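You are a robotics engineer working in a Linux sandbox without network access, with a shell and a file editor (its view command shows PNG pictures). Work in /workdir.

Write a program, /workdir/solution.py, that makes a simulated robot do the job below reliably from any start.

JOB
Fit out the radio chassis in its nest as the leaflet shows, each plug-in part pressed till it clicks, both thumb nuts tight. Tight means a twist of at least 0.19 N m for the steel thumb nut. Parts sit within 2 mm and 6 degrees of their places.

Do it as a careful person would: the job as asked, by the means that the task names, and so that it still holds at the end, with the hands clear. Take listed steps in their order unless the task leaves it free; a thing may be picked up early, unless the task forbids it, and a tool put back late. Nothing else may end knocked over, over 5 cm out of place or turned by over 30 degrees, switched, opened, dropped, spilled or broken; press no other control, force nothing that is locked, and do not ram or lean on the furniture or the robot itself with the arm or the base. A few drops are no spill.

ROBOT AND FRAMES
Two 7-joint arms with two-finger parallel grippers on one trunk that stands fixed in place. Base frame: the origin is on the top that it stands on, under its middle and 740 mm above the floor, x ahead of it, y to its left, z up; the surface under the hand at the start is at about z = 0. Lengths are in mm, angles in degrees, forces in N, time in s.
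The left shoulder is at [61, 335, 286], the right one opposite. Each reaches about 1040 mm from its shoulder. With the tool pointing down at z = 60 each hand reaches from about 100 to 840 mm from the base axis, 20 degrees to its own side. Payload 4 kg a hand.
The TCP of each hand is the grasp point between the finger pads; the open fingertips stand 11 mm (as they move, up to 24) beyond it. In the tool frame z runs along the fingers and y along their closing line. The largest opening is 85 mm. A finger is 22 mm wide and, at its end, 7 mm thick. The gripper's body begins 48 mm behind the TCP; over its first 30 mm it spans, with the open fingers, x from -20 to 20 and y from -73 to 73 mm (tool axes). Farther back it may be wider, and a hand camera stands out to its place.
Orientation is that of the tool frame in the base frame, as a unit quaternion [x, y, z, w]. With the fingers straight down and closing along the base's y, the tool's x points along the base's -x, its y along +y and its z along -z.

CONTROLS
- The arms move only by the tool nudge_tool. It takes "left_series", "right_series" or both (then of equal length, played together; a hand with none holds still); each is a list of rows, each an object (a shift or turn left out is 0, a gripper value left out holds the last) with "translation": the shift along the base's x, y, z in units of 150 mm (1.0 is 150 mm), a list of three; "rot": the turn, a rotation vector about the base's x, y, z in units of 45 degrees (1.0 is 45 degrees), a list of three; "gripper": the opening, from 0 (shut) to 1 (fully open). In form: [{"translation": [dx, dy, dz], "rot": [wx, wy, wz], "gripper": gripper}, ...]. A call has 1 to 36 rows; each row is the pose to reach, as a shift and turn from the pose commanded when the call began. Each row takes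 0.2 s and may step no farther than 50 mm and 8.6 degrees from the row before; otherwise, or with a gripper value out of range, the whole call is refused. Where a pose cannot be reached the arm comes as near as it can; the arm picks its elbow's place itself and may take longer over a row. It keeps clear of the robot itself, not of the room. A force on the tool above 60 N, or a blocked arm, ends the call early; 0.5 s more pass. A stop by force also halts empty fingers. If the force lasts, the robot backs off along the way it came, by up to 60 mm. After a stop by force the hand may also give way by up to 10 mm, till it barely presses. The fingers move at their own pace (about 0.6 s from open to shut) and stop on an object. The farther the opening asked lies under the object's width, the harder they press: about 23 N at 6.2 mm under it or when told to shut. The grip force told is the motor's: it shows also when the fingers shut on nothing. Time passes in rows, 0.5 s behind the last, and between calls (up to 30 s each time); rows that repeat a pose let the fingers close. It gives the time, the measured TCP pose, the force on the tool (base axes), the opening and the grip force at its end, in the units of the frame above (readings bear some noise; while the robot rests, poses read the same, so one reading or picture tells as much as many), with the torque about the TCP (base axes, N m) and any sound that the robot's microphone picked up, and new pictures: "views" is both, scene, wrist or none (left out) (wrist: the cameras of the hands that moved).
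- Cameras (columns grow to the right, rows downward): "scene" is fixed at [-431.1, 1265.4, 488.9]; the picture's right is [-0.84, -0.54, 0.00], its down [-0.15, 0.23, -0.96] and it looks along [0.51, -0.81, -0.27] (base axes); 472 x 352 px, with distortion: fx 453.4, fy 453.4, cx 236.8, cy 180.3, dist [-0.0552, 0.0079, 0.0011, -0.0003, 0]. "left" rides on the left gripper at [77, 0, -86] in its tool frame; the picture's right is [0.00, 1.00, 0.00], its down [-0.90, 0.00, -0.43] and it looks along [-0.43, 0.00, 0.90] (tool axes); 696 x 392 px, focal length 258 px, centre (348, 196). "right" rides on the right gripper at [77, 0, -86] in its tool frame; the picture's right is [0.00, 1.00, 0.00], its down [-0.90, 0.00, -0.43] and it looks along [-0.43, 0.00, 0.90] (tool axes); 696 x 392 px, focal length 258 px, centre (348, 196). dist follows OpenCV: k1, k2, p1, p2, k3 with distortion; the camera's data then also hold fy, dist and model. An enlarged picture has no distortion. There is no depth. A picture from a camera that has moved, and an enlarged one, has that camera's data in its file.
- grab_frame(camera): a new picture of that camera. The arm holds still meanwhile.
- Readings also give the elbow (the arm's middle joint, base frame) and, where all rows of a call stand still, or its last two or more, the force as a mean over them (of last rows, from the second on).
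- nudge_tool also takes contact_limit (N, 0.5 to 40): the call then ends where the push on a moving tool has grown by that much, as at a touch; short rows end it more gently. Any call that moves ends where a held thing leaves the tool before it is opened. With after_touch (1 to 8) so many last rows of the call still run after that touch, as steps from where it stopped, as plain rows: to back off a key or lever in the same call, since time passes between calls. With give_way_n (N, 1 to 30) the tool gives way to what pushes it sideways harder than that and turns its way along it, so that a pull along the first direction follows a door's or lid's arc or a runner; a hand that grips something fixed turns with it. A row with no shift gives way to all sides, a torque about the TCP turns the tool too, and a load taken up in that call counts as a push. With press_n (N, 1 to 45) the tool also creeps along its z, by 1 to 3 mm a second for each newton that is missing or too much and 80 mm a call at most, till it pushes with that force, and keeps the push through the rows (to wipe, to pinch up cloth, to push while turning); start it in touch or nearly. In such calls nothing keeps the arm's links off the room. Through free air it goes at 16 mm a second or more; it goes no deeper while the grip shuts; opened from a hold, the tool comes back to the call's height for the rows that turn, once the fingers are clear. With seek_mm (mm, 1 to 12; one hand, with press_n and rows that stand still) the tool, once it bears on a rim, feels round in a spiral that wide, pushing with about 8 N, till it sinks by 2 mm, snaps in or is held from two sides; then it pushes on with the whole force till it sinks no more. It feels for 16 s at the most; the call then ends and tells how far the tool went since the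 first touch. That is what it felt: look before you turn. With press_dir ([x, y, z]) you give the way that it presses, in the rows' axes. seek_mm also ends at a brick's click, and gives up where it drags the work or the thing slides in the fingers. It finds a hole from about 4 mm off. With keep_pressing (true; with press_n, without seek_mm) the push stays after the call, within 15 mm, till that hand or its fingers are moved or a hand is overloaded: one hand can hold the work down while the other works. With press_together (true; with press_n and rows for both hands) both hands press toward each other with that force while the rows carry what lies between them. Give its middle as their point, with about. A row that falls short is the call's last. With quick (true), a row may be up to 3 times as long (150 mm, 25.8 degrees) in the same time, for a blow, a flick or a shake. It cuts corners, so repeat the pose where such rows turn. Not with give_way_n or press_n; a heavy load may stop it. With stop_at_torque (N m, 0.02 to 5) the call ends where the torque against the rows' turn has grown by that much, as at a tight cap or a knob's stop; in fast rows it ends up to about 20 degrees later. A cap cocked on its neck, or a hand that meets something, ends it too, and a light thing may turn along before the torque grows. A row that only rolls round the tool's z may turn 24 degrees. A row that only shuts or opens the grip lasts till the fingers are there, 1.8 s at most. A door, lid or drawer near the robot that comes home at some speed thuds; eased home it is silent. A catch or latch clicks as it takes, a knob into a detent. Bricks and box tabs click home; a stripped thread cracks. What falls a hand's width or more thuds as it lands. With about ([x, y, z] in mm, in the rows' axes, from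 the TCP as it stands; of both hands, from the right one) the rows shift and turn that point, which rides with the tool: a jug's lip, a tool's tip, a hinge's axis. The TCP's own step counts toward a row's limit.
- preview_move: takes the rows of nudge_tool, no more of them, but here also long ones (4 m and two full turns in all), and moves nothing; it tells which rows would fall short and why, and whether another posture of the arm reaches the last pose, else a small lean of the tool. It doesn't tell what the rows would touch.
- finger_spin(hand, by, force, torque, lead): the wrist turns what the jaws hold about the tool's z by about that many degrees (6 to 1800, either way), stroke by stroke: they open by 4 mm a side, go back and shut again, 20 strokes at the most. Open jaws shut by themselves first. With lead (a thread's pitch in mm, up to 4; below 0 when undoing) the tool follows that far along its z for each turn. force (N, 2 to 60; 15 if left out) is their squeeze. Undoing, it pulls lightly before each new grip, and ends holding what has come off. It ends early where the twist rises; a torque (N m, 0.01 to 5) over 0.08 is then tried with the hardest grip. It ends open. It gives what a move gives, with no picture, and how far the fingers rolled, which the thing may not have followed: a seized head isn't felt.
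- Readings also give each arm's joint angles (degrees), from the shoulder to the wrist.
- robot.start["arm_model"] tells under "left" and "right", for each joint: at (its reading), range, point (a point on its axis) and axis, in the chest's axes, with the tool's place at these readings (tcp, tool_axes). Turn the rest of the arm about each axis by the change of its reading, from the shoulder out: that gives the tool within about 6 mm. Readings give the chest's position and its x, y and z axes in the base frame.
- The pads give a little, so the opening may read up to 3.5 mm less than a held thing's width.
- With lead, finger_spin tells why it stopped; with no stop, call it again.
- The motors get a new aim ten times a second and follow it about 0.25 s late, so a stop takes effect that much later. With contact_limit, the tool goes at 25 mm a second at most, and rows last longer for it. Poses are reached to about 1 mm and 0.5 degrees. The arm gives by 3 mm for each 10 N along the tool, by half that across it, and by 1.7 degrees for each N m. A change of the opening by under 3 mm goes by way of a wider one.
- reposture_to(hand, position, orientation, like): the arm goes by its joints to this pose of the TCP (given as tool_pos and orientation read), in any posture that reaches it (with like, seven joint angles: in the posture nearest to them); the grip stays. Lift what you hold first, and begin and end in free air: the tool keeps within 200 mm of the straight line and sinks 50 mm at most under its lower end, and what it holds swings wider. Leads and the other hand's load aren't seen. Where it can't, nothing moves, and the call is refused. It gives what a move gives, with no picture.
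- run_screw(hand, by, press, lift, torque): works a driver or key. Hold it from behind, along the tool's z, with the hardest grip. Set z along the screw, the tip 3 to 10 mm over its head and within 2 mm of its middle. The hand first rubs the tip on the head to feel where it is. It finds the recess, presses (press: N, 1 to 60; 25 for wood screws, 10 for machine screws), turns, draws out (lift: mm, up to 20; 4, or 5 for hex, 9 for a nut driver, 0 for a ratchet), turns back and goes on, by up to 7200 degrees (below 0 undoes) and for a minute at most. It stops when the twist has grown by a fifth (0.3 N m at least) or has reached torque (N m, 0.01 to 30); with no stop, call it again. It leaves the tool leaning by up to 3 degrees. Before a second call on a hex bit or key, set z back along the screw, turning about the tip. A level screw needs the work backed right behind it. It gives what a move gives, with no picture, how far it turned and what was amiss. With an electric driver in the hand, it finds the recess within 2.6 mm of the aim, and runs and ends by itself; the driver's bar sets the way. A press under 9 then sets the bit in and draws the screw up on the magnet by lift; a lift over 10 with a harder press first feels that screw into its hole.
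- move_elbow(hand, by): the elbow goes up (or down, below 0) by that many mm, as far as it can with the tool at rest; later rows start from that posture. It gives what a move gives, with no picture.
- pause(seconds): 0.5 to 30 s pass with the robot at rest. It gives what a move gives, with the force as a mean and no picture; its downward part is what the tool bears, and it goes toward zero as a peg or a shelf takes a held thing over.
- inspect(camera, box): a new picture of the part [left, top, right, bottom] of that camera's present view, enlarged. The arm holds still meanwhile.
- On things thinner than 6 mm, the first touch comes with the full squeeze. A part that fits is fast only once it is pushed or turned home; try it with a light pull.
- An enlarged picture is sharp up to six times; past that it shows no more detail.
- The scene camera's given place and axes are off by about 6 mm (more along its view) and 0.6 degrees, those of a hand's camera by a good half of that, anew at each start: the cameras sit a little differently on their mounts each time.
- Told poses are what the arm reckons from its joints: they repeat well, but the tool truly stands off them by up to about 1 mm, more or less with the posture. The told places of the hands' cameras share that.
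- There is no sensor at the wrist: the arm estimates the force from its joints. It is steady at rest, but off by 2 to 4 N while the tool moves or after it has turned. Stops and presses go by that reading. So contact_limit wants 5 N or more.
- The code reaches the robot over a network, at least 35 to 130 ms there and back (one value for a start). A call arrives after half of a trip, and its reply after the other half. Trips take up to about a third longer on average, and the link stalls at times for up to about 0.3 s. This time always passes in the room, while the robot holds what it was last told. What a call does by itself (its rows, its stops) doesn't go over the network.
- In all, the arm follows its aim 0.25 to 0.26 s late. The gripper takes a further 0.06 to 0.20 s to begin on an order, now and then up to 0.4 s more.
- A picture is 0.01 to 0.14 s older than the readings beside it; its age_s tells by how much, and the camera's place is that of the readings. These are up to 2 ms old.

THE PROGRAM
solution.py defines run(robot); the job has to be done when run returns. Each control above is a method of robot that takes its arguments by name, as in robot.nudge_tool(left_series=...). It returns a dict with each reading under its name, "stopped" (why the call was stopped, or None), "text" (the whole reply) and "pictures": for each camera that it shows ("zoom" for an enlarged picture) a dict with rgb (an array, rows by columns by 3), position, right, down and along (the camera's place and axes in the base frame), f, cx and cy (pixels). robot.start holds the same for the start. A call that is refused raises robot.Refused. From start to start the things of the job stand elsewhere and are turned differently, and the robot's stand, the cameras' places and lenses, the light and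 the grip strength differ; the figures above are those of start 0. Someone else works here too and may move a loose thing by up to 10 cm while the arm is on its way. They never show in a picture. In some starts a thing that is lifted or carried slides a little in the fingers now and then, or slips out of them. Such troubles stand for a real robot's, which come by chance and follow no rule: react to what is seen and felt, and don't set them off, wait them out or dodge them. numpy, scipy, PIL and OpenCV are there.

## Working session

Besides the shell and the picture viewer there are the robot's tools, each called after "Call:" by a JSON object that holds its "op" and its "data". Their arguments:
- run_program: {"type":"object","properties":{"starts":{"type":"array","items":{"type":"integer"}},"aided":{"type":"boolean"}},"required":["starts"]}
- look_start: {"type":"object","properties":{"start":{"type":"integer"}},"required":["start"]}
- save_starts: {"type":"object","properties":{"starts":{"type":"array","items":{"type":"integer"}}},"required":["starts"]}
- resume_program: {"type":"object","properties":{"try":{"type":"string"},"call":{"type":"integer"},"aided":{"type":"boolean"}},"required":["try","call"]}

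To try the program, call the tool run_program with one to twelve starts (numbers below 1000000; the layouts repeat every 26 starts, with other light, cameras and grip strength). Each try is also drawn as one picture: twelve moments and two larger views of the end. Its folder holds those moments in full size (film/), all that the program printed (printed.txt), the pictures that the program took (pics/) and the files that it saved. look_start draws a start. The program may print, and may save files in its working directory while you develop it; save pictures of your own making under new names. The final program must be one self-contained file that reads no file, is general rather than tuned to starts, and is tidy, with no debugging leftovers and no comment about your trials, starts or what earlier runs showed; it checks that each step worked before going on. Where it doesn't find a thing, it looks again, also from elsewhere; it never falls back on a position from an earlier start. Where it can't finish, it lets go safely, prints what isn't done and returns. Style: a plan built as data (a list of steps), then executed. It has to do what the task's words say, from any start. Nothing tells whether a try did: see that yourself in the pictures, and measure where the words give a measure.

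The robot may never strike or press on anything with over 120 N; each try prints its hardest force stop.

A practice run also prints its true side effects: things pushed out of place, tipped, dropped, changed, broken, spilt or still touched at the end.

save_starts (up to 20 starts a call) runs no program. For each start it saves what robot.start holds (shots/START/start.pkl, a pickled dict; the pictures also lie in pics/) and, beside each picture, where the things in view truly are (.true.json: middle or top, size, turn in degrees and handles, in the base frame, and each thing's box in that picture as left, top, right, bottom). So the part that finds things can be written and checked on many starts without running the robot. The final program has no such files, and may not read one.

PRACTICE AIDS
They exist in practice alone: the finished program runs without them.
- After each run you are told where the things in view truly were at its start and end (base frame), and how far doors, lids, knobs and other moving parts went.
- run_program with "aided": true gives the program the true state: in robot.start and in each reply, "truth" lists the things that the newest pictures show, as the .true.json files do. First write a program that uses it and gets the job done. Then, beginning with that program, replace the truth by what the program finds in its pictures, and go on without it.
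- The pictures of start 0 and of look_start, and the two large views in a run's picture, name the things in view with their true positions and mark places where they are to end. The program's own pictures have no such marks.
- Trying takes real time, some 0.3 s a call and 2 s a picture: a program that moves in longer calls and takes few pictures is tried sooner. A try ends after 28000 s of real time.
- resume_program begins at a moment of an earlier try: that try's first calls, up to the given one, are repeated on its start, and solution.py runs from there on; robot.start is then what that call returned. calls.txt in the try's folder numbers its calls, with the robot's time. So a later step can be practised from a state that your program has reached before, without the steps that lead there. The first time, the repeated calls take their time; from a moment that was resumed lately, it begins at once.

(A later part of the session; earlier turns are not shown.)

Call:
{"op": "run_program", "data": {"starts": [0]}}

```text
start 0: the program ran to its end; ended at 596 s after 335 calls; force stops 0; side effects: board relay1 is still touched; picture: runs/020_start0/film.png
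truly, at the start (base frame, mm): green main board middle [275.0, 349.0, 24.0], turned -14.0 degrees; white spacer middle [429.0, 195.0, 16.0], turned 52.0 degrees; white spacer middle [427.0, 317.0, 16.0], turned -9.0 degrees; hold-down bridge middle [365.0, -30.0, 8.0], turned 12.0 degrees; brown power connector middle [482.0, 457.0, 12.0], turned 123.0 degrees; grey speaker connector middle [577.0, 477.0, 12.0], turned 27.0 degrees; yellow phone connector middle [325.0, 542.0, 12.0], turned -85.0 degrees; blue wireless module middle [280.0, 36.0, 15.0], turned -54.0 degrees; black heat sink middle [84.0, 65.0, 13.0], turned 137.0 degrees; orange relay middle [175.0, -109.0, 11.0], turned 96.0 degrees; orange relay middle [499.0, -301.0, 11.0], turned -111.0 degrees; red blade fuse middle [481.0, -195.0, 10.0], turned 114.0 degrees; steel thumb nut middle [442.0, 89.0, 9.0], turned -176.0 degrees; steel thumb nut middle [485.0, -72.0, 9.0], turned -1.0 degrees; leaflet middle [610.0, 206.0, 133.0], turned -94.0 degrees
truly, at the end (base frame, mm): green main board middle [293.0, 159.0, 32.0], turned -90.0 degrees; white spacer middle [429.0, 195.0, 16.0], turned 52.0 degrees; white spacer middle [427.0, 317.0, 16.0], turned -9.0 degrees; hold-down bridge middle [365.0, -30.0, 8.0], turned 12.0 degrees; brown power connector middle [343.0, 205.0, 35.0], turned 90.0 degrees; grey speaker connector middle [343.0, 157.0, 34.0], turned -90.0 degrees; yellow phone connector middle [343.0, 113.0, 34.0], turned -90.0 degrees; silver tuner middle [293.0, 193.0, 37.0], turned 90.0 degrees; blue wireless module middle [293.0, 122.0, 37.0], turned -90.0 degrees; black heat sink middle [246.0, 215.0, 35.0], turned 90.0 degrees; gold shield can middle [246.0, 173.0, 30.0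], turned -90.0 degrees; orange relay middle [175.0, -109.0, 11.0], turned 96.0 degrees; orange relay middle [246.0, 142.0, 35.0], turned 0.0 degrees; green blade fuse middle [181.0, -296.0, 10.0], turned 53.0 degrees; steel thumb nut middle [442.0, 89.0, 9.0], turned -176.0 degrees; steel thumb nut middle [485.0, -72.0, 9.0], turned -1.0 degrees
CRASH RuntimeError('trouble with load')
robot time 596.0 real 737 cpu 43
```

```bash
cd /workdir; cat > dev/lg.sh <<'E'
#!/bin/bash
grep -v '^\S* \S*       \|kept' /workdir/runs/$1/log.txt | sed 's/[()]//g; s/\([0-9]\.[0-9][0-9]\)[0-9]*/\1/g; s/  */ /g' | cut -c1-${2:-190}
E
chmod +x dev/lg.sh; dev/lg.sh 020_start0
```

```text
[7 #4] identify [277.2 208. 10. ] ['chassis', 0.61]
[7 #4] scan [] [347.22 153.22] [609.51 208.37]
[31 #16] calibrate [-1.55 -0.25 0.17 -2.91 -1.13 -2.75 -0.1 0.15 -0.11] 0.83
[31 #16] chassis [291.19 159.54 0. ] -89.84 [-0.37, 3.82]
[73 #30] calibrate [ 0.28 2.21 -0.23 -2.58 -0.96 1.92 0. 0.24 -0.04] 0.82
[73 #30] chassis [293.4 159.27 0. ] -90.07 [3.95, -0.36]
[78 #34] identify [270.12 357.89 10. ] ['green main board', 0.66]
[78 #35] identify [362.1 -27.99 10. ] ['grey speaker connector', 0.12, 'silver tuner', 0.19, 'white spacer', 0.09, 'hold-down bridge', 0.82, 'steel thumb nut', 0.11]
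[78 #36] identify [87.44 65.04 10. ] ['grey speaker connector', 0.14, 'black heat sink', 0.5]
[78 #37] identify [297.54 432.48 10. ] ['grey speaker connector', 0.06, 'white spacer', 0.09]
[78 #38] identify [162.84 7.8 10. ] ['grey speaker connector', 0.25, 'silver tuner', 0.73, 'white spacer', 0.18, 'steel thumb nut', 0.09]
[78 #39] identify [284.37 28.41 10. ] ['blue wireless module', 0.87]
[78 #40] identify [50.56 -2.01 10. ] ['grey speaker connector', 0.28, 'white spacer', 0.15]
[78 #41] identify [487.59 458.26 10. ] ['brown power connector', 0.44]
[78 #42] identify [ 177.29 -110.63 10. ] ['grey speaker connector', 0.05, 'orange relay', 0.77]
[78 #43] identify [329.75 544.59 10. ] ['yellow phone connector', 0.61, 'gold shield can', 0.03]
[78 #44] identify [583.89 478.56 10. ] ['grey speaker connector', 0.58, 'white spacer', 0.17, 'steel thumb nut', 0.06]
[78 #45] identify [437.12 191.03 10. ] ['white spacer', 0.98, 'steel thumb nut', 0.06]
[78 #46] identify [435.74 317.04 10. ] ['white spacer', 0.95, 'steel thumb nut', 0.06]
[78 #47] identify [444.68 88.49 10. ] ['steel thumb nut', 0.62]
[78 #47] scan ['gold shield can', 'orange relay', 'green blade fuse', 'red blade fuse', 'steel thumb nut'] [350.22 160.16] [614.26 206.33]
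[94 #51] identify [ 295.48 -259.43 10. ] []
[94 #52] identify [ 147.17 -348.13 10. ] ['gold shield can', 0.73]
[94 #53] identify [ 504.18 -305.82 10. ] ['orange relay', 0.77]
[94 #54] identify [491.13 -73.63 10. ] ['steel thumb nut', 0.74]
[94 #55] identify [ 485.96 -197.7 10. ] ['red blade fuse', 0.73]
[94 #56] identify [ 182.31 -299.19 10. ] []
[94 #56] scan ['green blade fuse'] [349.38 160.04] [614.27 206.3 ]
[108 #61] scan ['green blade fuse'] [347.62 159.83] [614.27 206.31]
[117 #65] scan ['green blade fuse'] [347.71 160.06] [613.9 206.45]
[122 #68] scan ['green blade fuse'] [348.26 160.61] [614.15 207.05]
[132 #73] identify [ 174.42 -301.88 10. ] ['green blade fuse', 0.1]
[132 #73] scan ['green blade fuse'] [347.56 160.3 ] [613.84 207.05]
[141 #77] identify [ 183.91 -296.97 10. ] ['green blade fuse', 0.08]
[141 #78] identify [196.04 381.4 10. ] []
[141 #78] scan ['green blade fuse'] [347.2 160.13] [613.55 210.44]
[154 #84] scan ['green blade fuse'] [346.29 160.03] [613.59 210.58]
[160 #88] scan ['green blade fuse'] [346.23 159.95] [611.89 207.47]
[171 #93] identify [ 175.87 -295.62 10. ] ['green blade fuse', 0.75]
[171 #93] scan [] [346.15 159.75] [611.36 207.35]
[171 #93] STEP board onto the studs, red ring over the red pin left pitch 8 cost 13 final True [276.54 348.83 12.86]
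[179 #96] hover green main board 0.85 0.75 [-0.47 0.29 -0.67] 0.22
[190 #103] in hand green main board [-0.26 0.1 0.2 -0.04 -0.12 0.07] 0.89
[200 #108] thread on 0, 0 0.1 [-0.21 0.32]
[202 #111] board seated [ 0.14 0.64 20.55] [ 0.02 -0.13 0. ] 0.74
[202 #111] STEP brown power connector into its socket left pitch 0 cost 2 final True [483.2 456.46 0. ]
[207 #114] hover brown power connector 0.86 0.54 [-0.37 0.94 0. ] 0.01
[217 #121] in hand brown power connector [-1.66 0.16 1.36 0.02 4.27 0.1 ] 0.72
[217 #121] board [-0.76 -0.17 0.21] 0.84
[223 #124] plug 0, 0 9 3.4 [0.24 0.27] []
[226 #125] plug 0, 0 14 2.2 [0.24 0.17] []
[228 #126] plug 0, 0 19 -0.4 [0.19 0.32] ['snap']
[231 #129] seated brown power connector ['snap']
[231 #129] STEP grey speaker connector into its socket left pitch 10 cost 10 final False [579.09 476.44 0. ]
[242 #133] hover grey speaker connector 0.78 0.75 [-0.91 1.39 0. ] 0.24
[253 #140] in hand grey speaker connector [-4.8 0.12 5.76 -0.07 7.09 0.04] 0.76
[259 #143] set down -3.49
[262 #145] STEP grey speaker connector into its socket left pitch 0 cost 3 final True [442.96 142.82 0. ]
[267 #148] hover grey speaker connector 0.27 0.69 [ 0.52 -0.27 0. ] 0.13
[267 #148] TROUBLE the grey speaker connector is no longer where it was
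[272 #153] identify [299.77 386.54 10. ] ['grey speaker connector', 0.03]
[272 #154] identify [ 295.01 -255.33 10. ] ['grey speaker connector', 0.11]
[272 #155] identify [440.31 144.74 10. ] ['grey speaker connector', 0.69]
[272 #155] scan [] [346.21 159.69] [611.63 206.94]
[272 #155] STEP grey speaker connector into its socket left pitch 0 cost 2 final True [443.38 146.29 0. ]
[278 #158] hover grey speaker connector 0.89 0.83 [0.18 0.26 0. ] 0.02
[290 #165] in hand grey speaker connector [-2.13 -0.16 1.84 0.08 1.68 -0.07] 0.77
[290 #165] board [-0.44 -0.05 0.13] 0.95
[296 #168] plug 0, 0 9 3.5 [-0.88 -0.19] []
[298 #169] plug 0, 0 14 1.7 [-0.63 -0.04] []
[301 #170] plug 0, 0 19 -1.6 [-0.73 -0.04] ['snap']
[304 #173] seated grey speaker connector ['snap']
[304 #173] STEP yellow phone connector into its socket left pitch 0 cost 3 final True [326.74 541.35 0. ]
[310 #176] hover yellow phone connector 0.88 0.83 [-0.95 0.85 0. ] 0.14
[322 #183] in hand yellow phone connector [-2.97 0.1 2.99 -0. 2.19 0.02] 0.81
[322 #183] board [-0.1 -0.06 0.09] 0.98
[328 #186] plug 0, 0 9 1.5 [1.64 0.29] []
[331 #187] plug 0, 0 14 -2.7 [1.88 0.25] ['snap']
[334 #190] seated yellow phone connector ['snap']
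[334 #190] STEP silver tuner into its socket right pitch 0 cost 3 final True [164.68 18.1 0. ]
[347 #194] hover silver tuner 0.80 1.0 [-2.46 -0.99 0. ] 0.35
[358 #201] in hand silver tuner [-0.63 0.4 1.16 0.23 -1.05 0.28] 0.91
[358 #201] board [0.39 0.21 0.48] 0.72
[366 #204] plug 0, 0 9 -0.1 [0.3 0.41] ['snap']
[368 #207] seated silver tuner ['snap']
[368 #207] STEP blue wireless module into its socket right pitch 0 cost 2 final True [281.36 36.17 0. ]
[373 #210] hover blue wireless module 0.92 1.0 [-2.6 -0.16 0. ] 0.19
[384 #217] in hand blue wireless module [-1.31 -0.04 2. 0.08 -0.67 -0.08] 0.93
[384 #217] board [ 0.15 -0.03 0.09] 0.71
[390 #220] plug 0, 0 9 1.7 [-0.28 0.28] []
[393 #221] plug 0, 0 14 -1.8 [-0.26 0.54] ['snap']
[396 #224] seated blue wireless module ['snap']
[396 #224] STEP gold shield can into its socket left pitch 20 cost 18 final False [ 145.74 -345.92 0. ]
[411 #229] hover gold shield can 0.83 0.96 [-0.71 -0.67 0. ] 0.11
[425 #235] in hand gold shield can [-3.63 -0.11 4.76 -0.11 -1.89 0.21] 0.85
[432 #239] set down -4.07
[435 #241] STEP gold shield can into its socket right pitch 0 cost 3 final True [143. 163.32 0. ]
[448 #246] hover gold shield can 0.21 0.71 [-2.02 0.71 0. ] 0.12
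[448 #246] TROUBLE the gold shield can is no longer where it was
[453 #251] identify [144.2 158.62 10. ] ['gold shield can', 0.76]
[453 #251] scan [] [346.29 159.67] [611.72 207.19]
[453 #251] STEP gold shield can into its socket right pitch 0 cost 2 final True [141.77 158.1 0. ]
[458 #254] hover gold shield can 0.72 0.88 [-0.55 -0.04 0. ] 0.20
[471 #261] in hand gold shield can [-1.81 0.12 2.82 0.04 -1.96 -0.04] 0.81
[471 #261] board [-0.61 -0.29 0.26] 0.97
[480 #265] plug 0, 0 9 -2.7 [1.15 0.12] ['snap']
[482 #268] seated gold shield can ['snap']
[482 #268] STEP black heat sink into its socket right pitch 10 cost 12 final False [85.78 65.34 0. ]
[488 #271] hover black heat sink 0.62 0.60 [-2.43 -0.75 0. ] 0.17
[495 #275] TROUBLE the fingers did not close on the black heat sink
[497 #276] STEP black heat sink into its socket right pitch 10 cost 12 final False [83.35 64.59 0. ]
[499 #279] hover black heat sink 0.0 0.0 [0. 0. 0.] 4.40e-15
[499 #279] TROUBLE the black heat sink is no longer where it was
[505 #284] identify [152.36 121.02 10. ] ['black heat sink', 0.7]
[505 #284] scan [] [346.34 159.67] [611.72 207.18]
[505 #284] STEP black heat sink into its socket right pitch 0 cost 3 final True [153.74 121.96 0. ]
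[514 #287] hover black heat sink 0.65 0.81 [-0.01 0.07 0. ] 0.00
[525 #294] in hand black heat sink [-0.63 0.27 2. -0.23 -1.03 0.1 ] 0.69
[525 #294] board [-0.93 -0.09 0.34] 0.58
[531 #297] plug 0, 0 9 3.3 [-0.83 0.18] []
[534 #298] plug 0, 0 14 -2.1 [-1.19 0.13] ['snap']
[537 #301] seated black heat sink ['snap']
[537 #301] STEP orange relay into its socket right pitch 0 cost 3 final True [ 500.3 -302.3 0. ]
[543 #304] hover orange relay 0.87 1.0 [-1.91 1.33 0. ] 0.21
[554 #311] in hand orange relay [ 3.49 -0.04 -3.89 -0.04 -6.44 0.05] 0.90
[554 #311] board [-0.85 -0.68 0.07] 0.85
[560 #314] plug 0, 0 9 7.1 [-0.17 -0.27] []
[565 #317] plug 0, 0 9 7.1 [-0.11 -0.43] []
[570 #320] plug 0.8, 0 9 6.8 [ 0.38 -0.23] []
[575 #323] plug -0.8, 0 9 6.6 [-0.47 -0.08] []
[580 #326] plug 0, 0.7 9 6.5 [-0.07 0.03] []
[585 #329] plug 0, -0.7 9 6.5 [ 0.53 -0.67] []
[591 #332] plug 1.6, 0 9 6.1 [ 0.68 -0.33] []
[596 #335] plug -1.6, 0 9 6.0 [-0.57 -0.37] []
[596 #335] TROUBLE the orange relay does not click into its socket
[596 #335] Traceback most recent call last:
 File "solution.py", line 1396, in do
 getattrself, step.actionarm, step, inverseself.chassis.pose @ transfer.goal
 ~~~~~~~~~~~~~~~~~~~~~~~~~~^^^^^^^^^^^^^^^^^^^^^^^^^^^^^^^^^^^^^^^^^^^^^^^^^^^^^^^
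 File "solution.py", line 1537, in plug
 raise Troublef"the {kind.name} does not click into its socket"
<run_path>.Trouble: the orange relay does not click into its socket

During handling of the above exception, another exception occurred:

Traceback most recent call last:
 File "solution.py", line 1652, in run
 try: MAINProxyrobot
 File "solution.py", line 1602, in run
 job.dostep
 ~~~~~~^^^^^^
 File "solution.py", line 1401, in do
 self.recover
 ~~~~~~~~~~~~^^
 File "solution.py", line 1409, in recover
 raise RuntimeError"trouble with load"
RuntimeError: trouble with load
```

```bash
cd /workdir; wc -l src/*.py; cat src/a_head.py src/b_shape.py src/c_fit.py
```

```text
   86 src/a_head.py
  212 src/b_shape.py
   64 src/c_fit.py
  114 src/d_parts.py
  159 src/e_body.py
  196 src/f_ways.py
  164 src/g_sight.py
  132 src/h_arm.py
  236 src/i_cell.py
  240 src/j_job.py
 1603 total
"""Fit out the radio chassis: board, plug-in parts, spacers, bridge and thumb nuts.

Lengths are in mm, angles in degrees, forces in N. A pose is a 4 x 4 matrix in the base frame.
"""
import copy
import heapq
import itertools
import re
from dataclasses import dataclass

import cv2
import numpy as np
from scipy.spatial.distance import cdist
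from scipy.spatial.transform import Rotation


class Trouble(Exception):
    """An action did not give what it should have."""


# ---------------------------------------------------------------- poses

def unit(v):
    return np.asarray(v, float) / np.linalg.norm(v)


def wrap(angle):
    return (angle + 180.0) % 360.0 - 180.0


def pose_of(shift=(0, 0, 0), turn=(0, 0, 0)):
    """The pose with that shift and rotation vector."""
    pose = np.eye(4)
    pose[:3, :3] = cv2.Rodrigues(np.radians(np.asarray(turn, float)))[0]
    pose[:3, 3] = shift
    return pose


def at(x=0.0, y=0.0, z=0.0, yaw=0.0):
    return pose_of((x, y, z), (0, 0, yaw))


def turn_of(pose):
    return Rotation.from_matrix(pose[:3, :3]).as_rotvec(degrees=True)


def yaw_of(pose):
    return np.degrees(np.arctan2(pose[1, 0], pose[0, 0]))


def tilt_of(pose):
    """The angle between a pose's z and the vertical, up or down."""
    return np.degrees(np.arccos(min(1.0, abs(pose[2, 2]))))


def inverse(pose):
    return np.linalg.inv(pose)


def apply(pose, points):
    return np.asarray(points, float) @ pose[:3, :3].T + pose[:3, 3]


def shifted(pose, by):
    """The pose moved along the base's axes."""
    return pose_of(by) @ pose


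def gap(a, b):
    """The distance and the angle between two poses."""
    return np.linalg.norm(a[:3, 3] - b[:3, 3]), np.linalg.norm(turn_of(inverse(a) @ b))


def between(a, b, share):
    pose = pose_of(turn=share * turn_of(b @ inverse(a))) @ a
    pose[:3, 3] = a[:3, 3] + share * (b[:3, 3] - a[:3, 3])
    return pose


def corners(low, high):
    return np.array(list(itertools.product(*zip(low, high))), float)


X, Y, Z = np.eye(3)
DOWN = pose_of(turn=(0, 180, 0))


# ---------------------------------------------------------------- shapes and their fit to pictures

class Shape:
    """A rigid thing as points on its edges, and boxes that hide what lies behind them.

    Each point has a tangent, the normals of the two faces that meet there, a sign (1: the first
    face is the lighter in red, -1: the darker, 0: either) and a flag for smooth sides, which show
    only as an outline.
    """

    def __init__(self, step):
        self.step = step
        self.rows = np.zeros((0, 14))
        self.boxes = np.zeros((0, 2, 3))

    def line(self, a, b, face, other, sign=0, smooth=False):
        a, b = np.asarray(a, float), np.asarray(b, float)
        count = max(1, round(np.linalg.norm(b - a) / self.step))
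        points = a + np.outer((np.arange(count) + 0.5) / count, b - a)
        rest = np.tile(np.r_[unit(b - a), face, other, sign, smooth], (count, 1))
        self.rows = np.vstack([self.rows, np.hstack([points, rest])])
        return self

    def rect(self, x, y, length, width, z, sign=0, face=Z, outward=1):
        for out, half, along, reach in ((X, length / 2, Y, width / 2), (Y, width / 2, X, length / 2)):
            for side in (1, -1):
                middle = np.array([x, y, z]) + side * half * out
                self.line(middle - reach * along, middle + reach * along, face, outward * side * out, sign)
        return self

    def circle(self, x, y, diameter, z, sign=0, face=Z, outward=1):
        count = max(12, round(np.pi * diameter / self.step))
        for angle in np.arange(count) * 2 * np.pi / count:
            out = np.array([np.cos(angle), np.sin(angle), 0])
            point, along = np.array([x, y, z]) + out * diameter / 2, np.cross(Z, out) * 0.01
            self.line(point - along, point + along, face, outward * out, sign)
        return self

    def block(self, x, y, length, width, low, high):
        box = [[x - length / 2, y - width / 2, low], [x + length / 2, y + width / 2, high]]
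        self.boxes = np.concatenate([self.boxes, [box]])
        return self

    def box(self, x, y, length, width, low, high):
        self.rect(x, y, length, width, high).rect(x, y, length, width, low, face=-Z)
        for i, j in itertools.product((1, -1), repeat=2):
            px, py = x + i * length / 2, y + j * width / 2
            self.line((px, py, low), (px, py, high), i * X, j * Y)
        return self.block(x, y, length, width, low, high)

    def cylinder(self, x, y, diameter, low, high):
        self.circle(x, y, diameter, high).circle(x, y, diameter, low, face=-Z)
        for angle in np.arange(36) * 10.0:
            px, py, _ = apply(at(x, y, 0, angle), X * diameter / 2)
            self.line((px, py, low), (px, py, high), at(yaw=angle - 5)[:3, 0], at(yaw=angle + 5)[:3, 0], smooth=True)
        return self.block(x, y, 0.7 * diameter, 0.7 * diameter, low, high)

    def joined(self, other, pose, edges=True):
        """This shape with another one added; the pose turns it by right angles at most."""
        both = Shape(self.step)
        rows = other.rows[:None if edges else 0].copy()
        rows[:, :3] = apply(pose, rows[:, :3])
        rows[:, 3:12] = (rows[:, 3:12].reshape(-1, 3) @ pose[:3, :3].T).reshape(-1, 9)
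        both.rows = np.vstack([self.rows, rows])
        both.boxes = np.concatenate([self.boxes, np.sort(apply(pose, other.boxes), axis=1)])
        return both

    def seen_from(self, eye):
        """The rows that show from a point given in the shape's own frame."""
        sight = eye - self.rows[:, :3]
        facing = np.stack([(sight * self.rows[:, k:k + 3]).sum(1) > 0 for k in (6, 9)])
        shown = np.where(self.rows[:, 13] > 0, facing[0] != facing[1], facing.any(0))
        rows, sight = self.rows[shown], sight[shown]
        if not len(self.boxes):
            return rows
        inner = self.boxes + [[0.15], [-0.15]]
        cuts = (inner[None] - rows[:, None, None, :3]) / (sight + 1e-9)[:, None, None]
        enter, leave = cuts.min(2).max(2), cuts.max(2).min(2)
        return rows[~((leave > np.maximum(enter, 0)) & (enter < 1)).any(1)]


def tint_of(rgb):
    """A colour as red against green, blue against green and brightness, all in logarithms."""
    logs = np.log(rgb + 8.0)
    return np.stack([logs[..., 0] - logs[..., 1], logs[..., 2] - logs[..., 1], logs.mean(-1)], -1)


def is_bare(tints):
    return (np.hypot(1.5 * tints[..., 0], tints[..., 1]) < 0.085) & (tints[..., 2] > -0.8) & (tints[..., 2] < 0.5)


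class View:
    """A picture with its camera; `hidden` marks the pixels that are of no use."""

    def __init__(self, picture, mount=None):
        self.rgb = np.asarray(picture["rgb"], np.float32)
        if picture.get("dist") is not None:
            lens = [[picture["f"], 0, picture["cx"] - 0.5], [0, picture["fy"], picture["cy"] - 0.5], [0, 0, 1]]
            self.rgb = cv2.undistort(self.rgb, np.array(lens), np.array(picture["dist"], float))
        self.told = np.eye(4)
        self.told[:3] = np.array([picture[k] for k in ("right", "down", "along", "position")]).T
        self.told[:3, :3] = Rotation.from_matrix(self.told[:3, :3]).as_matrix()
        self.pose = self.told if mount is None else self.told @ mount
        self.f = picture["f"]
        self.middle = np.array([picture["cx"], picture["cy"]]) - 0.5
        self.hidden = np.zeros(self.rgb.shape[:2], np.uint8)
        self.soft = cv2.GaussianBlur(self.rgb, (0, 0), 0.8)
        self.fields = {}
        self.tints = self.bare = None

    def compare(self, bench):
        """Sets each pixel's tint against the bench's, and marks those that show bare bench."""
        self.tints = tint_of(self.soft) - np.float32(bench)
        alike = is_bare(self.tints) & (self.hidden == 0)
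        if alike.mean() > 0.1:
            self.tints -= np.median(self.tints[alike][::7], 0)
        self.bare = is_bare(self.tints)
        return self

    def silhouette(self):
        """This view with bare bench light and all else dark."""
        plain = copy.copy(self)
        plain.soft = cv2.GaussianBlur(np.repeat(self.bare[..., None] * np.float32(100), 3, 2), (0, 0), 1.0)
        return plain

    def pixels(self):
        return np.stack(np.indices(self.hidden.shape)[::-1], -1)

    def read(self, layer, pixels):
        """The values of a layer of the picture at some pixels."""
        return layer[np.rint(pixels[..., 1]).astype(int).clip(0, len(layer) - 1),
                     np.rint(pixels[..., 0]).astype(int).clip(0, layer.shape[1] - 1)]

    @property
    def eye(self):
        return self.pose[:3, 3]

    def project(self, points, camera=None):
        local = apply(inverse(self.pose if camera is None else camera), points)
        return self.middle + self.f * local[..., :2] / np.maximum(local[..., 2:], 1.0)

    def on_plane(self, pixels, z):
        """Where the rays of some pixels meet the level z."""
        flat = (np.asarray(pixels, float) - self.middle) / self.f
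        rays = np.concatenate([flat, np.ones(flat.shape[:-1] + (1,))], -1) @ self.pose[:3, :3].T
        return self.eye + rays * (z - self.eye[2]) / np.minimum(rays[..., 2:], -1e-3)

    def scale(self, point):
        """Pixels per mm at a point."""
        return self.f / max(20.0, (point - self.eye) @ self.pose[:3, 2])

    def shows(self, pixels, margin=0):
        inside = ((pixels >= margin) & (pixels < np.array(self.hidden.shape[::-1]) - margin)).all(-1)
        return inside & (self.read(self.hidden, pixels) == 0)

    def cover(self, points, margin, layer=None):
        """A layer in which the outline of some points is filled, with a margin (mm) round it."""
        layer = np.zeros_like(self.hidden) if layer is None else layer
        depths = (points - self.eye) @ self.pose[:3, 2]
        ahead, behind = depths > 10, depths <= 10
        shares = (depths[ahead, None] - 10) / (depths[ahead, None] - depths[behind])
        cuts = points[ahead, None] + shares[..., None] * (points[behind] - points[ahead, None])
        if ahead.any():
            hull = cv2.convexHull(np.rint(self.project(np.vstack([points[ahead], *cuts]))).astype(np.int32))
            cv2.fillConvexPoly(layer, hull, 1)
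            cv2.polylines(layer, [hull], True, 1, 1 + min(80, int(2 * margin * self.f / depths[ahead].max())))
        return layer

    def hide(self, points, margin=2.0):
        self.cover(points, margin, self.hidden)

    def colours(self, pixels):
        pixels = np.asarray(pixels, np.float32)
        flat = pixels.reshape(len(pixels), -1, 2)
        return cv2.remap(self.soft, flat, None, cv2.INTER_LINEAR,
                         borderMode=cv2.BORDER_REPLICATE).reshape(pixels.shape[:-1] + (3,))

    def outline(self, shape, pose):
        """The rows of a shape that face the camera, their pixels and their outward normals there."""
        rows = shape.seen_from(apply(inverse(pose), self.eye))
        pixels = self.project(apply(pose, rows[:, :3]))
        along = self.project(apply(pose, rows[:, :3] + 0.1 * rows[:, 3:6])) - pixels
        out = self.project(apply(pose, rows[:, :3] + 0.1 * rows[:, 9:12])) - pixels
        normals = along[:, ::-1] * [1, -1] / (np.linalg.norm(along, axis=1, keepdims=True) + 1e-9)
        return rows, pixels, normals * np.where((normals * out).sum(1) < 0, -1, 1)[:, None]

    def match(self, shape, pose, reach):
        """For a shape's edge points: the best step in colour within reach (mm) across each."""
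        rows, pixels, normals = self.outline(shape, pose)
        keep = self.shows(pixels, 3)
        rows, pixels, normals = rows[keep], pixels[keep], normals[keep]
        if not len(rows):
            return np.zeros((0, 3)), normals, np.zeros(0), np.zeros(0)
        spread = max(1.2, reach * self.scale(apply(pose, rows[:, :3].mean(0))) / 2)
        offsets = np.arange(-int(2 * spread) - 3, int(2 * spread) + 4)
        across = pixels[:, None] + offsets[None, :, None] * normals[:, None]
        aside = normals[:, None, ::-1] * [1.5, -1.5]
        profile = (self.colours(across) + self.colours(across + aside) + self.colours(across - aside)) / 3
        steps = profile[:, :-2] - profile[:, 2:]
        sign = rows[:, 12:13]
        strength = np.where(sign == 0, np.linalg.norm(steps @ CONTRAST, axis=2), np.maximum(0, sign * steps[..., 0]))
        before, here, after = strength[:, :-2], strength[:, 1:-1], strength[:, 2:]
        peaks = np.where((here >= before) & (here > after) & (here > 4.0), here, 0)
        best = (np.sqrt(peaks) * np.exp(-0.5 * (offsets[2:-2] / spread) ** 2)).argmax(1)
        pick = np.arange(len(rows)), best
        fine = 0.5 * (before[pick] - after[pick]) / np.minimum(before[pick] - 2 * here[pick] + after[pick], -1e-6)
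        found = (pixels * normals).sum(1) + offsets[2:-2][best] + fine.clip(-1, 1)
        return rows[:, :3], normals, found, np.minimum(1.0, peaks[pick] / 12.0)


CONTRAST = np.array([[0.33, 0.34, 0.33], [0.9, -0.9, 0.0], [0.45, 0.45, -0.9]]).T


def fit(views, shape, place, slack, reaches):
    """Fits numbers x, each within about its slack of 0, so that place(x, view) puts the shape on its edges.

    Gives x and the share of the shape's visible edge points that then lie on an edge.
    """
    slack = np.asarray(slack, float)
    x = np.zeros(len(slack))
    for reach in reaches:
        poses = [place(x * slack, view) for view in views]
        matches = [view.match(shape, pose, reach) for view, pose in zip(views, poses)]
        spreads = [max(0.5, reach * view.scale(pose[:3, 3]) / 4) for view, pose in zip(views, poses)]
        weight = np.concatenate([match[3] for match in matches])

        def misses(guess):
            return np.concatenate([
                ((view.project(apply(place(guess * slack, view), points)) * normals).sum(1) - found) / spread
                for view, (points, normals, found, _), spread in zip(views, matches, spreads)])

        miss = misses(x)
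        slopes = np.stack([(misses(x + 1e-3 * step) - miss) / 1e-3 for step in np.eye(len(x))], 1)
        start = x
        for _ in range(5):
            now = miss + slopes @ (x - start)
            trust = 0.2 * weight / (1 + now ** 2)
            x = x - np.linalg.solve(slopes.T @ (slopes * trust[:, None]) + np.eye(len(x)), slopes.T @ (trust * now) + x)
    return x * slack, (weight / (1 + (misses(x) / 2) ** 4)).sum() / max(20, len(weight))


def refine(views, shape, pose, slack, reaches):
    """The pose of a shape near a guess; slack holds three shifts and three turns in its own axes."""
    x, quality = fit(views, shape, lambda x, _: pose @ pose_of(x[:3], x[3:]), slack, reaches)
    return pose @ pose_of(x[:3], x[3:]), quality


def edge_field(view, shrink):
    """How clearly an edge runs through each pixel of a shrunken view, for eight directions."""
    if shrink not in view.fields:
        small = cv2.resize(view.soft, None, fx=1 / shrink, fy=1 / shrink, interpolation=cv2.INTER_AREA) @ np.float32(CONTRAST)
        across, down = (cv2.Sobel(small, cv2.CV_32F, k, 1 - k) / 4 for k in (1, 0))
        slopes = np.stack([np.linalg.norm(across * np.cos(a) + down * np.sin(a), axis=2) for a in np.arange(8) * np.pi / 8])
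        clear = np.clip((slopes - np.roll(slopes, 4, axis=0) * 1.5 - 2) / 16, 0, 1).astype(np.float32)
        view.fields[shrink] = np.stack([cv2.GaussianBlur(layer, (0, 0), 0.7) for layer in clear])
    return view.fields[shrink]


def search(view, shape, guesses, radius, step):
    """Slides each guess over a level grid; gives (score, pose) for its best place, the best first."""
    line = np.arange(-round(radius / step), round(radius / step) + 1) * step
    shifts = np.array([(x, y, 0) for x in line for y in line], float)
    shrink = max(1, round(0.7 * step * view.scale(guesses[0][:3, 3])))
    edges = edge_field(view, shrink)
    results = []
    for pose in guesses:
        rows, _, normals = view.outline(shape, pose)
        thin = max(1, len(rows) // 120)
        rows, normals = rows[::thin], normals[::thin]
        pixels = view.project(apply(pose, rows[:, :3]) + shifts[:, None])
        direction = np.rint(np.arctan2(normals[:, 1], normals[:, 0]) * 8 / np.pi).astype(int) % 8
        u, v = (((pixels[..., k] + 0.5) / shrink).astype(int).clip(0, edges.shape[2 - k] - 1) for k in (0, 1))
        scores = np.where(view.shows(pixels), edges[direction, v, u], 0.15).mean(1)
        results.append((scores.max(), shifted(pose, shifts[scores.argmax()])))
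    return sorted(results, key=lambda result: -result[0])
```

```bash
cd /workdir; cat src/d_parts.py src/e_body.py
```

```text
# ---------------------------------------------------------------- the things of the job and the plan

@dataclass(eq=False)
class Kind:
    """A kind of thing, in its own frame: the origin under its middle, x along it, z up."""
    name: str
    size: tuple                 # length, width, height
    tint: tuple                 # the colour of its top against the bench's, see tint_of
    tips: float = 10.0          # the height of the fingertips that hold it
    rim: float = 7.0            # the height up to which the fingers must leave it free when it is fitted
    symmetry: int = 180         # a turn that leaves it the same; 30 stands for a round thing
    shape: Shape = None
    blocks: tuple = None        # the room that it takes, as (x, y, length, width, low, high); the last is held

    def __post_init__(self):
        length, width, height = self.size
        self.shape = self.shape or Shape(0.7).box(0, 0, length, width, 0, height)
        self.blocks = self.blocks or ((0, 0, length, width, 0, height),)

    def outer(self, margin=0.0):
        """The corners of the box round it."""
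        length, width, height = self.size
        return corners((-length / 2 - margin, -width / 2 - margin, 0), (length / 2 + margin, width / 2 + margin, height))


@dataclass(eq=False)
class Thing:
    kind: Kind
    pose: np.ndarray
    fitted: bool = False


@dataclass(eq=False)
class Step:
    title: str
    action: str                 # lay, plug or screw
    kind: Kind
    place: tuple                # where its origin belongs, in the chassis's frame


BOARD_LEVEL, SOCKET_LEVEL, BRIDGE_LEVEL, NUT_LEVEL, STUD_TOP, STUD_X = 20.0, 21.6, 52.6, 57.6, 68.0, 72.0
RED_PIN = np.array([-77.0, 60.0, 24.0])

BROWN = Kind("brown power connector", (34, 14, 24), (0.27, -0.22, -0.95))
GREY = Kind("grey speaker connector", (28, 14, 24), (-0.05, 0.15, -0.52))
YELLOW = Kind("yellow phone connector", (22, 14, 24), (0.13, -1.02, -0.42))
TUNER = Kind("silver tuner", (42, 13, 30), (-0.09, 0.19, 0.10), tips=16)
WIRELESS = Kind("blue wireless module", (28, 13, 30), (-0.41, 0.72, -0.42), tips=16)
CAN = Kind("gold shield can", (26, 22, 16), (0.14, -0.53, -0.28), tips=8, rim=5)
SINK = Kind("black heat sink", (40, 20, 26), (-0.07, 0.19, -1.4), tips=12)
RELAY = Kind("orange relay", (15, 15, 22), (0.49, -0.45, -0.30), symmetry=90)
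GREEN_FUSE = Kind("green blade fuse", (19, 5, 19), (-0.49, -0.22, -0.45))
RED_FUSE = Kind("red blade fuse", (19, 5, 19), (0.70, 0.02, -0.56))
SPACER = Kind("white spacer", (14, 14, 31), (-0.07, 0.14, 0.29), tips=21, symmetry=30,
              shape=Shape(0.6).cylinder(0, 0, 14, 0, 31).circle(0, 0, 6.6, 31, outward=-1))
NUT = Kind("steel thumb nut", (25, 25, 17), (-0.07, 0.18, 0.09), tips=10.5, symmetry=30,
           shape=Shape(0.6).circle(0, 0, 23.4, 17).circle(0, 0, 6.5, 17, 1, outward=-1))

SOCKETS = [(BROWN, -46, 50), (GREY, 2, 50), (YELLOW, 46, 50), (TUNER, -34, 0), (WIRELESS, 37, 0), (CAN, -14, -47),
           (SINK, -56, -47), (RELAY, 16, -47), (RELAY, 40, -47), (GREEN_FUSE, 67, -30), (RED_FUSE, 67, -56)]


def bridge_shape():
    shape = Shape(1.5).rect(0, 0, 166, 18, 5).rect(0, 0, 98.6, 10.9, 16)
    shape.step = 0.5
    for x in (STUD_X, -STUD_X):
        shape.circle(x, 0, 7.5, 5, 1, outward=-1)
    return shape.block(0, 0, 99, 11, 5, 16).block(0, 0, 166, 18, 0, 5)


def board_shape():
    shape = Shape(2.0).rect(0, 0, 166, 136, 1.2, -1).circle(*RED_PIN[:2], 10, 1.6, 1)
    shape.circle(STUD_X, 0, 6.8, 1.6).circle(-STUD_X, 0, 6.8, 1.6).rect(5, 0, 18.4, 11.8, 23.65, 1)
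    for kind, x, y in SOCKETS:
        socket = x, y, kind.size[0] + 5.8, kind.size[1] + 5.8
        shape.rect(*socket, 1.6 + kind.rim, 1).block(*socket, 1.6, 1.6 + kind.rim)
    return shape.block(5, 0, 17, 17, 2, 23)


CHASSIS_WALLS = [wall for s in (1, -1) for wall in ((0, 74 * s, 178, 2, 10, 24.9), (88 * s, 0, 2, 150, 10, 24.9))]
CLAMPS = [(96.65 * i, 59 * j, 13.7, 21.6, 10, 18.7) for i in (1, -1) for j in (1, -1)]
STUDS = [(STUD_X * s, 0, 6, 6, 14, STUD_TOP) for s in (1, -1)]


def chassis_shape():
    shape = Shape(2.5).rect(0, 0, 178, 150, 25).rect(0, 0, 173.7, 145.8, 25, 1, outward=-1)
    shape.rect(0, 0, 172.6, 144.1, 14, 1).rect(0, 0, 209.6, 181.8, 10.9, 1)
    shape.step = 1.0
    for wall, clamp in zip(CHASSIS_WALLS, CLAMPS):
        shape.block(*wall).block(*clamp).rect(*clamp[:4], clamp[5])
        shape.circle(*np.sign(clamp[:2]) * [77, 60], 10, 20)
    for i in (1, -1):
        shape.circle(0, 45 * i, 10, 20).circle(STUD_X * i, 0, 4, STUD_TOP)
    return shape.circle(0, 0, 10, 20)


BRIDGE = Kind("hold-down bridge", (166, 18, 16), (-0.08, 0.18, 0.36), tips=7, rim=5, shape=bridge_shape(),
              blocks=((0, 0, 166, 18, 0, 5), (0, 0, 100, 12, 5, 16)))
BOARD = Kind("green main board", (166, 136, 24), (-0.43, -0.2, -0.73), tips=9.6, rim=3, symmetry=360,
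             shape=board_shape(), blocks=((0, 0, 166, 136, 0, 2), (5, 0, 18, 20, 2, 23.6)))
CHASSIS = Kind("chassis", (210, 182, 25), (-0.08, 0.18, 0.2), shape=chassis_shape(),
               blocks=((0, 0, 210, 182, 0, 11), *CHASSIS_WALLS, *CLAMPS, *STUDS))

PLAN = [
    Step("board onto the studs, red ring over the red pin", "lay", BOARD, (0, 0, BOARD_LEVEL)),
    *[Step(f"{kind.name} into its socket", "plug", kind, (x, y, SOCKET_LEVEL)) for kind, x, y in SOCKETS],
    Step("first spacer onto its stud", "lay", SPACER, (-STUD_X, 0, SOCKET_LEVEL)),
    Step("second spacer onto its stud", "lay", SPACER, (STUD_X, 0, SOCKET_LEVEL)),
    Step("bridge onto the spacers", "lay", BRIDGE, (0, 0, BRIDGE_LEVEL)),
    Step("first thumb nut tight", "screw", NUT, (-STUD_X, 0, NUT_LEVEL)),
    Step("second thumb nut tight", "screw", NUT, (STUD_X, 0, NUT_LEVEL)),
]


# ---------------------------------------------------------------- the robot's body and the room

SHOULDER = {"left": np.array([60.0, 330.0, 285.0]), "right": np.array([60.0, -330.0, 285.0])}
JOINT_SIGN = {"left": np.array([-1, 1, 1, 1, 1, 1, 1]), "right": np.array([1, 1, -1, 1, -1, 1, -1])}
JOINT_LOW, JOINT_HIGH = np.array([[-170, -122, -170, 10, -170, -114, -168], [170, 122, 170, 143, 170, 114, 168]])
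UPPER_ARM, FOREARM, HAND = 420.8, 314.3, 309.5
CAMERA = pose_of((77, 0, -86.1), (0, -25.5, 0)) @ at(yaw=90)
FOCAL_LENGTH, PICTURE = 257.7, np.array([696, 392])


def fingertip(opening):
    """How far the fingertips stand beyond the TCP."""
    return np.sqrt(57.0 ** 2 - (opening / 2 - 6) ** 2) - 33.0


def upright_tool(side, x, y, z, roll=0.0):
    """The tool straight down at a point; without roll, its camera is on the side away from the shoulder."""
    return at(x, y, z, np.degrees(np.arctan2(y - SHOULDER[side][1], x - SHOULDER[side][0])) + 180 + roll) @ DOWN


def joints_for(side, pose, swivel=0.0):
    """The joint angles for a tool pose, with the elbow swung that far from its highest place; or None."""
    reach = pose[:3, 3] - HAND * pose[:3, 2] - SHOULDER[side]
    span = np.linalg.norm(reach)
    if not UPPER_ARM - FOREARM < span < UPPER_ARM + FOREARM:
        return None
    along = reach / span
    out = pose_of(turn=-swivel * along)[:3, :3] @ unit(Z - along * along[2])
    cosine = (UPPER_ARM ** 2 + span ** 2 - FOREARM ** 2) / (2 * span * UPPER_ARM)
    upper, hinge = cosine * along + np.sqrt(1 - cosine ** 2) * out, np.cross(out, along)
    frame = np.stack([np.cross(hinge, upper), hinge, upper], 1)
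    bend = np.degrees(np.arccos(np.clip(upper @ (reach - UPPER_ARM * upper) / FOREARM, -1, 1)))
    wrist = (frame @ pose_of(turn=bend * Y)[:3, :3]).T @ pose[:3, :3] * [-1, -1, 1]
    joints = wrap(np.r_[swing_angles(frame, 2), bend, swing_angles(wrist, 0)]) * JOINT_SIGN[side]
    return joints if (joints >= JOINT_LOW).all() and (joints <= JOINT_HIGH).all() else None


def swing_angles(turn, small):
    """A rotation as turns about z, y and z, of which the one with that index is within a right angle."""
    angles = np.degrees([np.arctan2(turn[1, 2], turn[0, 2]), np.arccos(np.clip(turn[2, 2], -1, 1)),
                         np.arctan2(turn[2, 1], -turn[2, 0])])
    return angles if abs(angles[small]) <= 90 else angles * [1, -1, 1] + [180, 0, 180]


def links(side, joints):
    """The elbows, wrists and tool poses for some rows of joint angles."""
    angles = np.atleast_2d(joints) * JOINT_SIGN[side] + [0, 0, 0, 0, 0, 0, 180]
    upper = Rotation.from_euler("ZYZ", angles[:, :3], degrees=True)
    fore = upper * Rotation.from_euler("YZ", angles[:, 3:5], degrees=True)
    tool = np.tile(np.eye(4), (len(angles), 1, 1))
    tool[:, :3, :3] = (fore * Rotation.from_euler("YZ", angles[:, 5:], degrees=True)).as_matrix()
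    elbow = SHOULDER[side] + upper.apply(UPPER_ARM * Z)
    wrist = elbow + fore.apply(FOREARM * Z)
    tool[:, :3, 3] = wrist + HAND * tool[:, :3, 2]
    return elbow, wrist, tool


def hand_balls(opening):
    """The gripper and its camera as balls (x, y, z, radius) in the tool frame."""
    tip, half = fingertip(opening), opening / 2
    balls = [(0, 0, z, 46) for z in (-135, -190, -250)] + [(0, 0, -95, 40), (80, 0, -106, 21)]
    for s in (1, -1):
        balls += [(52, 22 * s, -165, 30), (0, 18 * s, -68, 22), (0, s * (half / 2 + 36), tip - 88, 20)]
        balls += [(x, s * (half + 3.5), tip - up, 3.5) for x in (-7.5, 0, 7.5) for up in (3.5, 12, 21)]
        balls += [(x, s * (half + out), tip - up, r) for x in (-6, 6) for out, up, r in ((5, 30, 6), (9, 41, 8), (22, 52, 10))]
    return np.array(balls, float)


ARM_BALLS = 8


def body_balls(side, joints, hand):
    """A whole arm as balls in the base frame, for each row of joint angles; the hand's come last."""
    elbow, wrist, tool = links(side, joints)
    chain = [(SHOULDER[side] + share * (elbow - SHOULDER[side]), 52) for share in (0.35, 0.55, 0.75)] + [(elbow, 68)]
    chain += [(elbow + share * (wrist - elbow), 50) for share in (0.25, 0.5, 0.75, 1.0)]
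    centres = np.concatenate([np.stack([centre for centre, _ in chain], 1),
                              hand[:, :3] @ tool[:, :3, :3].transpose(0, 2, 1) + tool[:, None, :3, 3]], 1)
    radii = np.r_[[radius for _, radius in chain], hand[:, 3]]
    return np.concatenate([centres, np.broadcast_to(radii[:, None], centres.shape[:2] + (1,))], 2)


@dataclass(eq=False)
class Solid:
    """A box, grown all round by a radius, that the arms keep a margin away from."""
    pose: np.ndarray
    half: tuple
    radius: float = 0.0
    margin: float = 0.0

    def points(self):
        box = corners(-np.array(self.half), self.half)
        return apply(self.pose, (box[:, None] + self.radius * DIRECTIONS).reshape(-1, 3))


DIRECTIONS = np.array([unit(d) for d in itertools.product((-1, 0, 1), repeat=3) if any(d)])


def block_solid(pose, x, y, length, width, low, high, margin=0.0):
    return Solid(pose @ at(x, y, (low + high) / 2), (length / 2, width / 2, (high - low) / 2), margin=margin)


def ball_solids(balls, margin=0.0):
    return [Solid(at(*ball[:3]), (0, 0, 0), ball[3], margin) for ball in balls]


class Space:
    """Tells how far points are from some solids."""

    def __init__(self, solids):
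        frames = inverse(np.array([solid.pose for solid in solids]))
        self.axes, self.origins = frames[:, :3, :3].reshape(-1, 3).T, frames[:, :3, 3].ravel()
        self.halves = np.ravel([solid.half for solid in solids])
        self.radii = np.array([solid.radius + solid.margin for solid in solids])

    def distance(self, points):
        beyond = np.abs(points @ self.axes + self.origins) - self.halves
        x, y, z = beyond[..., 0::3], beyond[..., 1::3], beyond[..., 2::3]
        outside = np.sqrt(np.maximum(x, 0) ** 2 + np.maximum(y, 0) ** 2 + np.maximum(z, 0) ** 2)
        return (outside + np.minimum(np.maximum(np.maximum(x, y), z), 0) - self.radii).min(-1)

    def clearance(self, balls):
        return self.distance(balls[..., :3]) - balls[..., 3]

    def in_sight(self, eye, points):
        """Whether the lines from the eye to some points are free."""
        return self.distance(eye + np.linspace(0.05, 0.95, 13)[:, None, None] * (points - eye)).min(0) > 0


BENCH_SIZE = np.array([800.0, 1200.0])
LEAFLET_SHEET = np.array([(-210, -97, 1), (210, -97, 1), (210, 38, 265), (-210, 38, 265)], float)
TRUNK = [Solid(at(60, 330, 140), (0, 0, 140), 46, 14), Solid(at(60, -330, 140), (0, 0, 140), 46, 14),
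         Solid(at(-20, 0, 0), (0, 0, 0), 58, 6), Solid(at(-35, 0, 92), (95, 27, 13), 0, 10),
         Solid(pose_of((-80, 0, 400), (0, -13.1, 0)), (0, 0, 308), 22, 14)]


class Room:
    """What is known of the bench and of all that stands on it."""

    def __init__(self, bench, leaflet):
        self.bench, self.leaflet = bench, leaflet
        self.things = []

    def uprights(self):
        """The robot's trunk and the leaflet's stand."""
        sheet = self.leaflet @ pose_of((0, -29.5, 133), (-27.1, 0, 0))
        return TRUNK + [Solid(sheet @ at(0, 25, 0), (210, 25, 149), margin=10),
                        block_solid(self.leaflet, 0, 50, 420, 100, 0, 190, 10)]

    def solids(self, without=None):
        """All that an arm may hit, apart from the other arm; walls run behind the bench and at its right end."""
        depth, width = BENCH_SIZE
        around = [block_solid(self.bench, 0, 0, 4000, 4000, -100, 0),
                  block_solid(self.bench, depth / 2 + 500, 0, 1000, 4000, 0, 2000, 20),
                  block_solid(self.bench, 0, -width / 2 - 500, 4000, 1000, 0, 2000, 20)]
        return around + self.uprights() + [block_solid(thing.pose, *block) for thing in self.things
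                                           if thing is not without for block in thing.kind.blocks]
```

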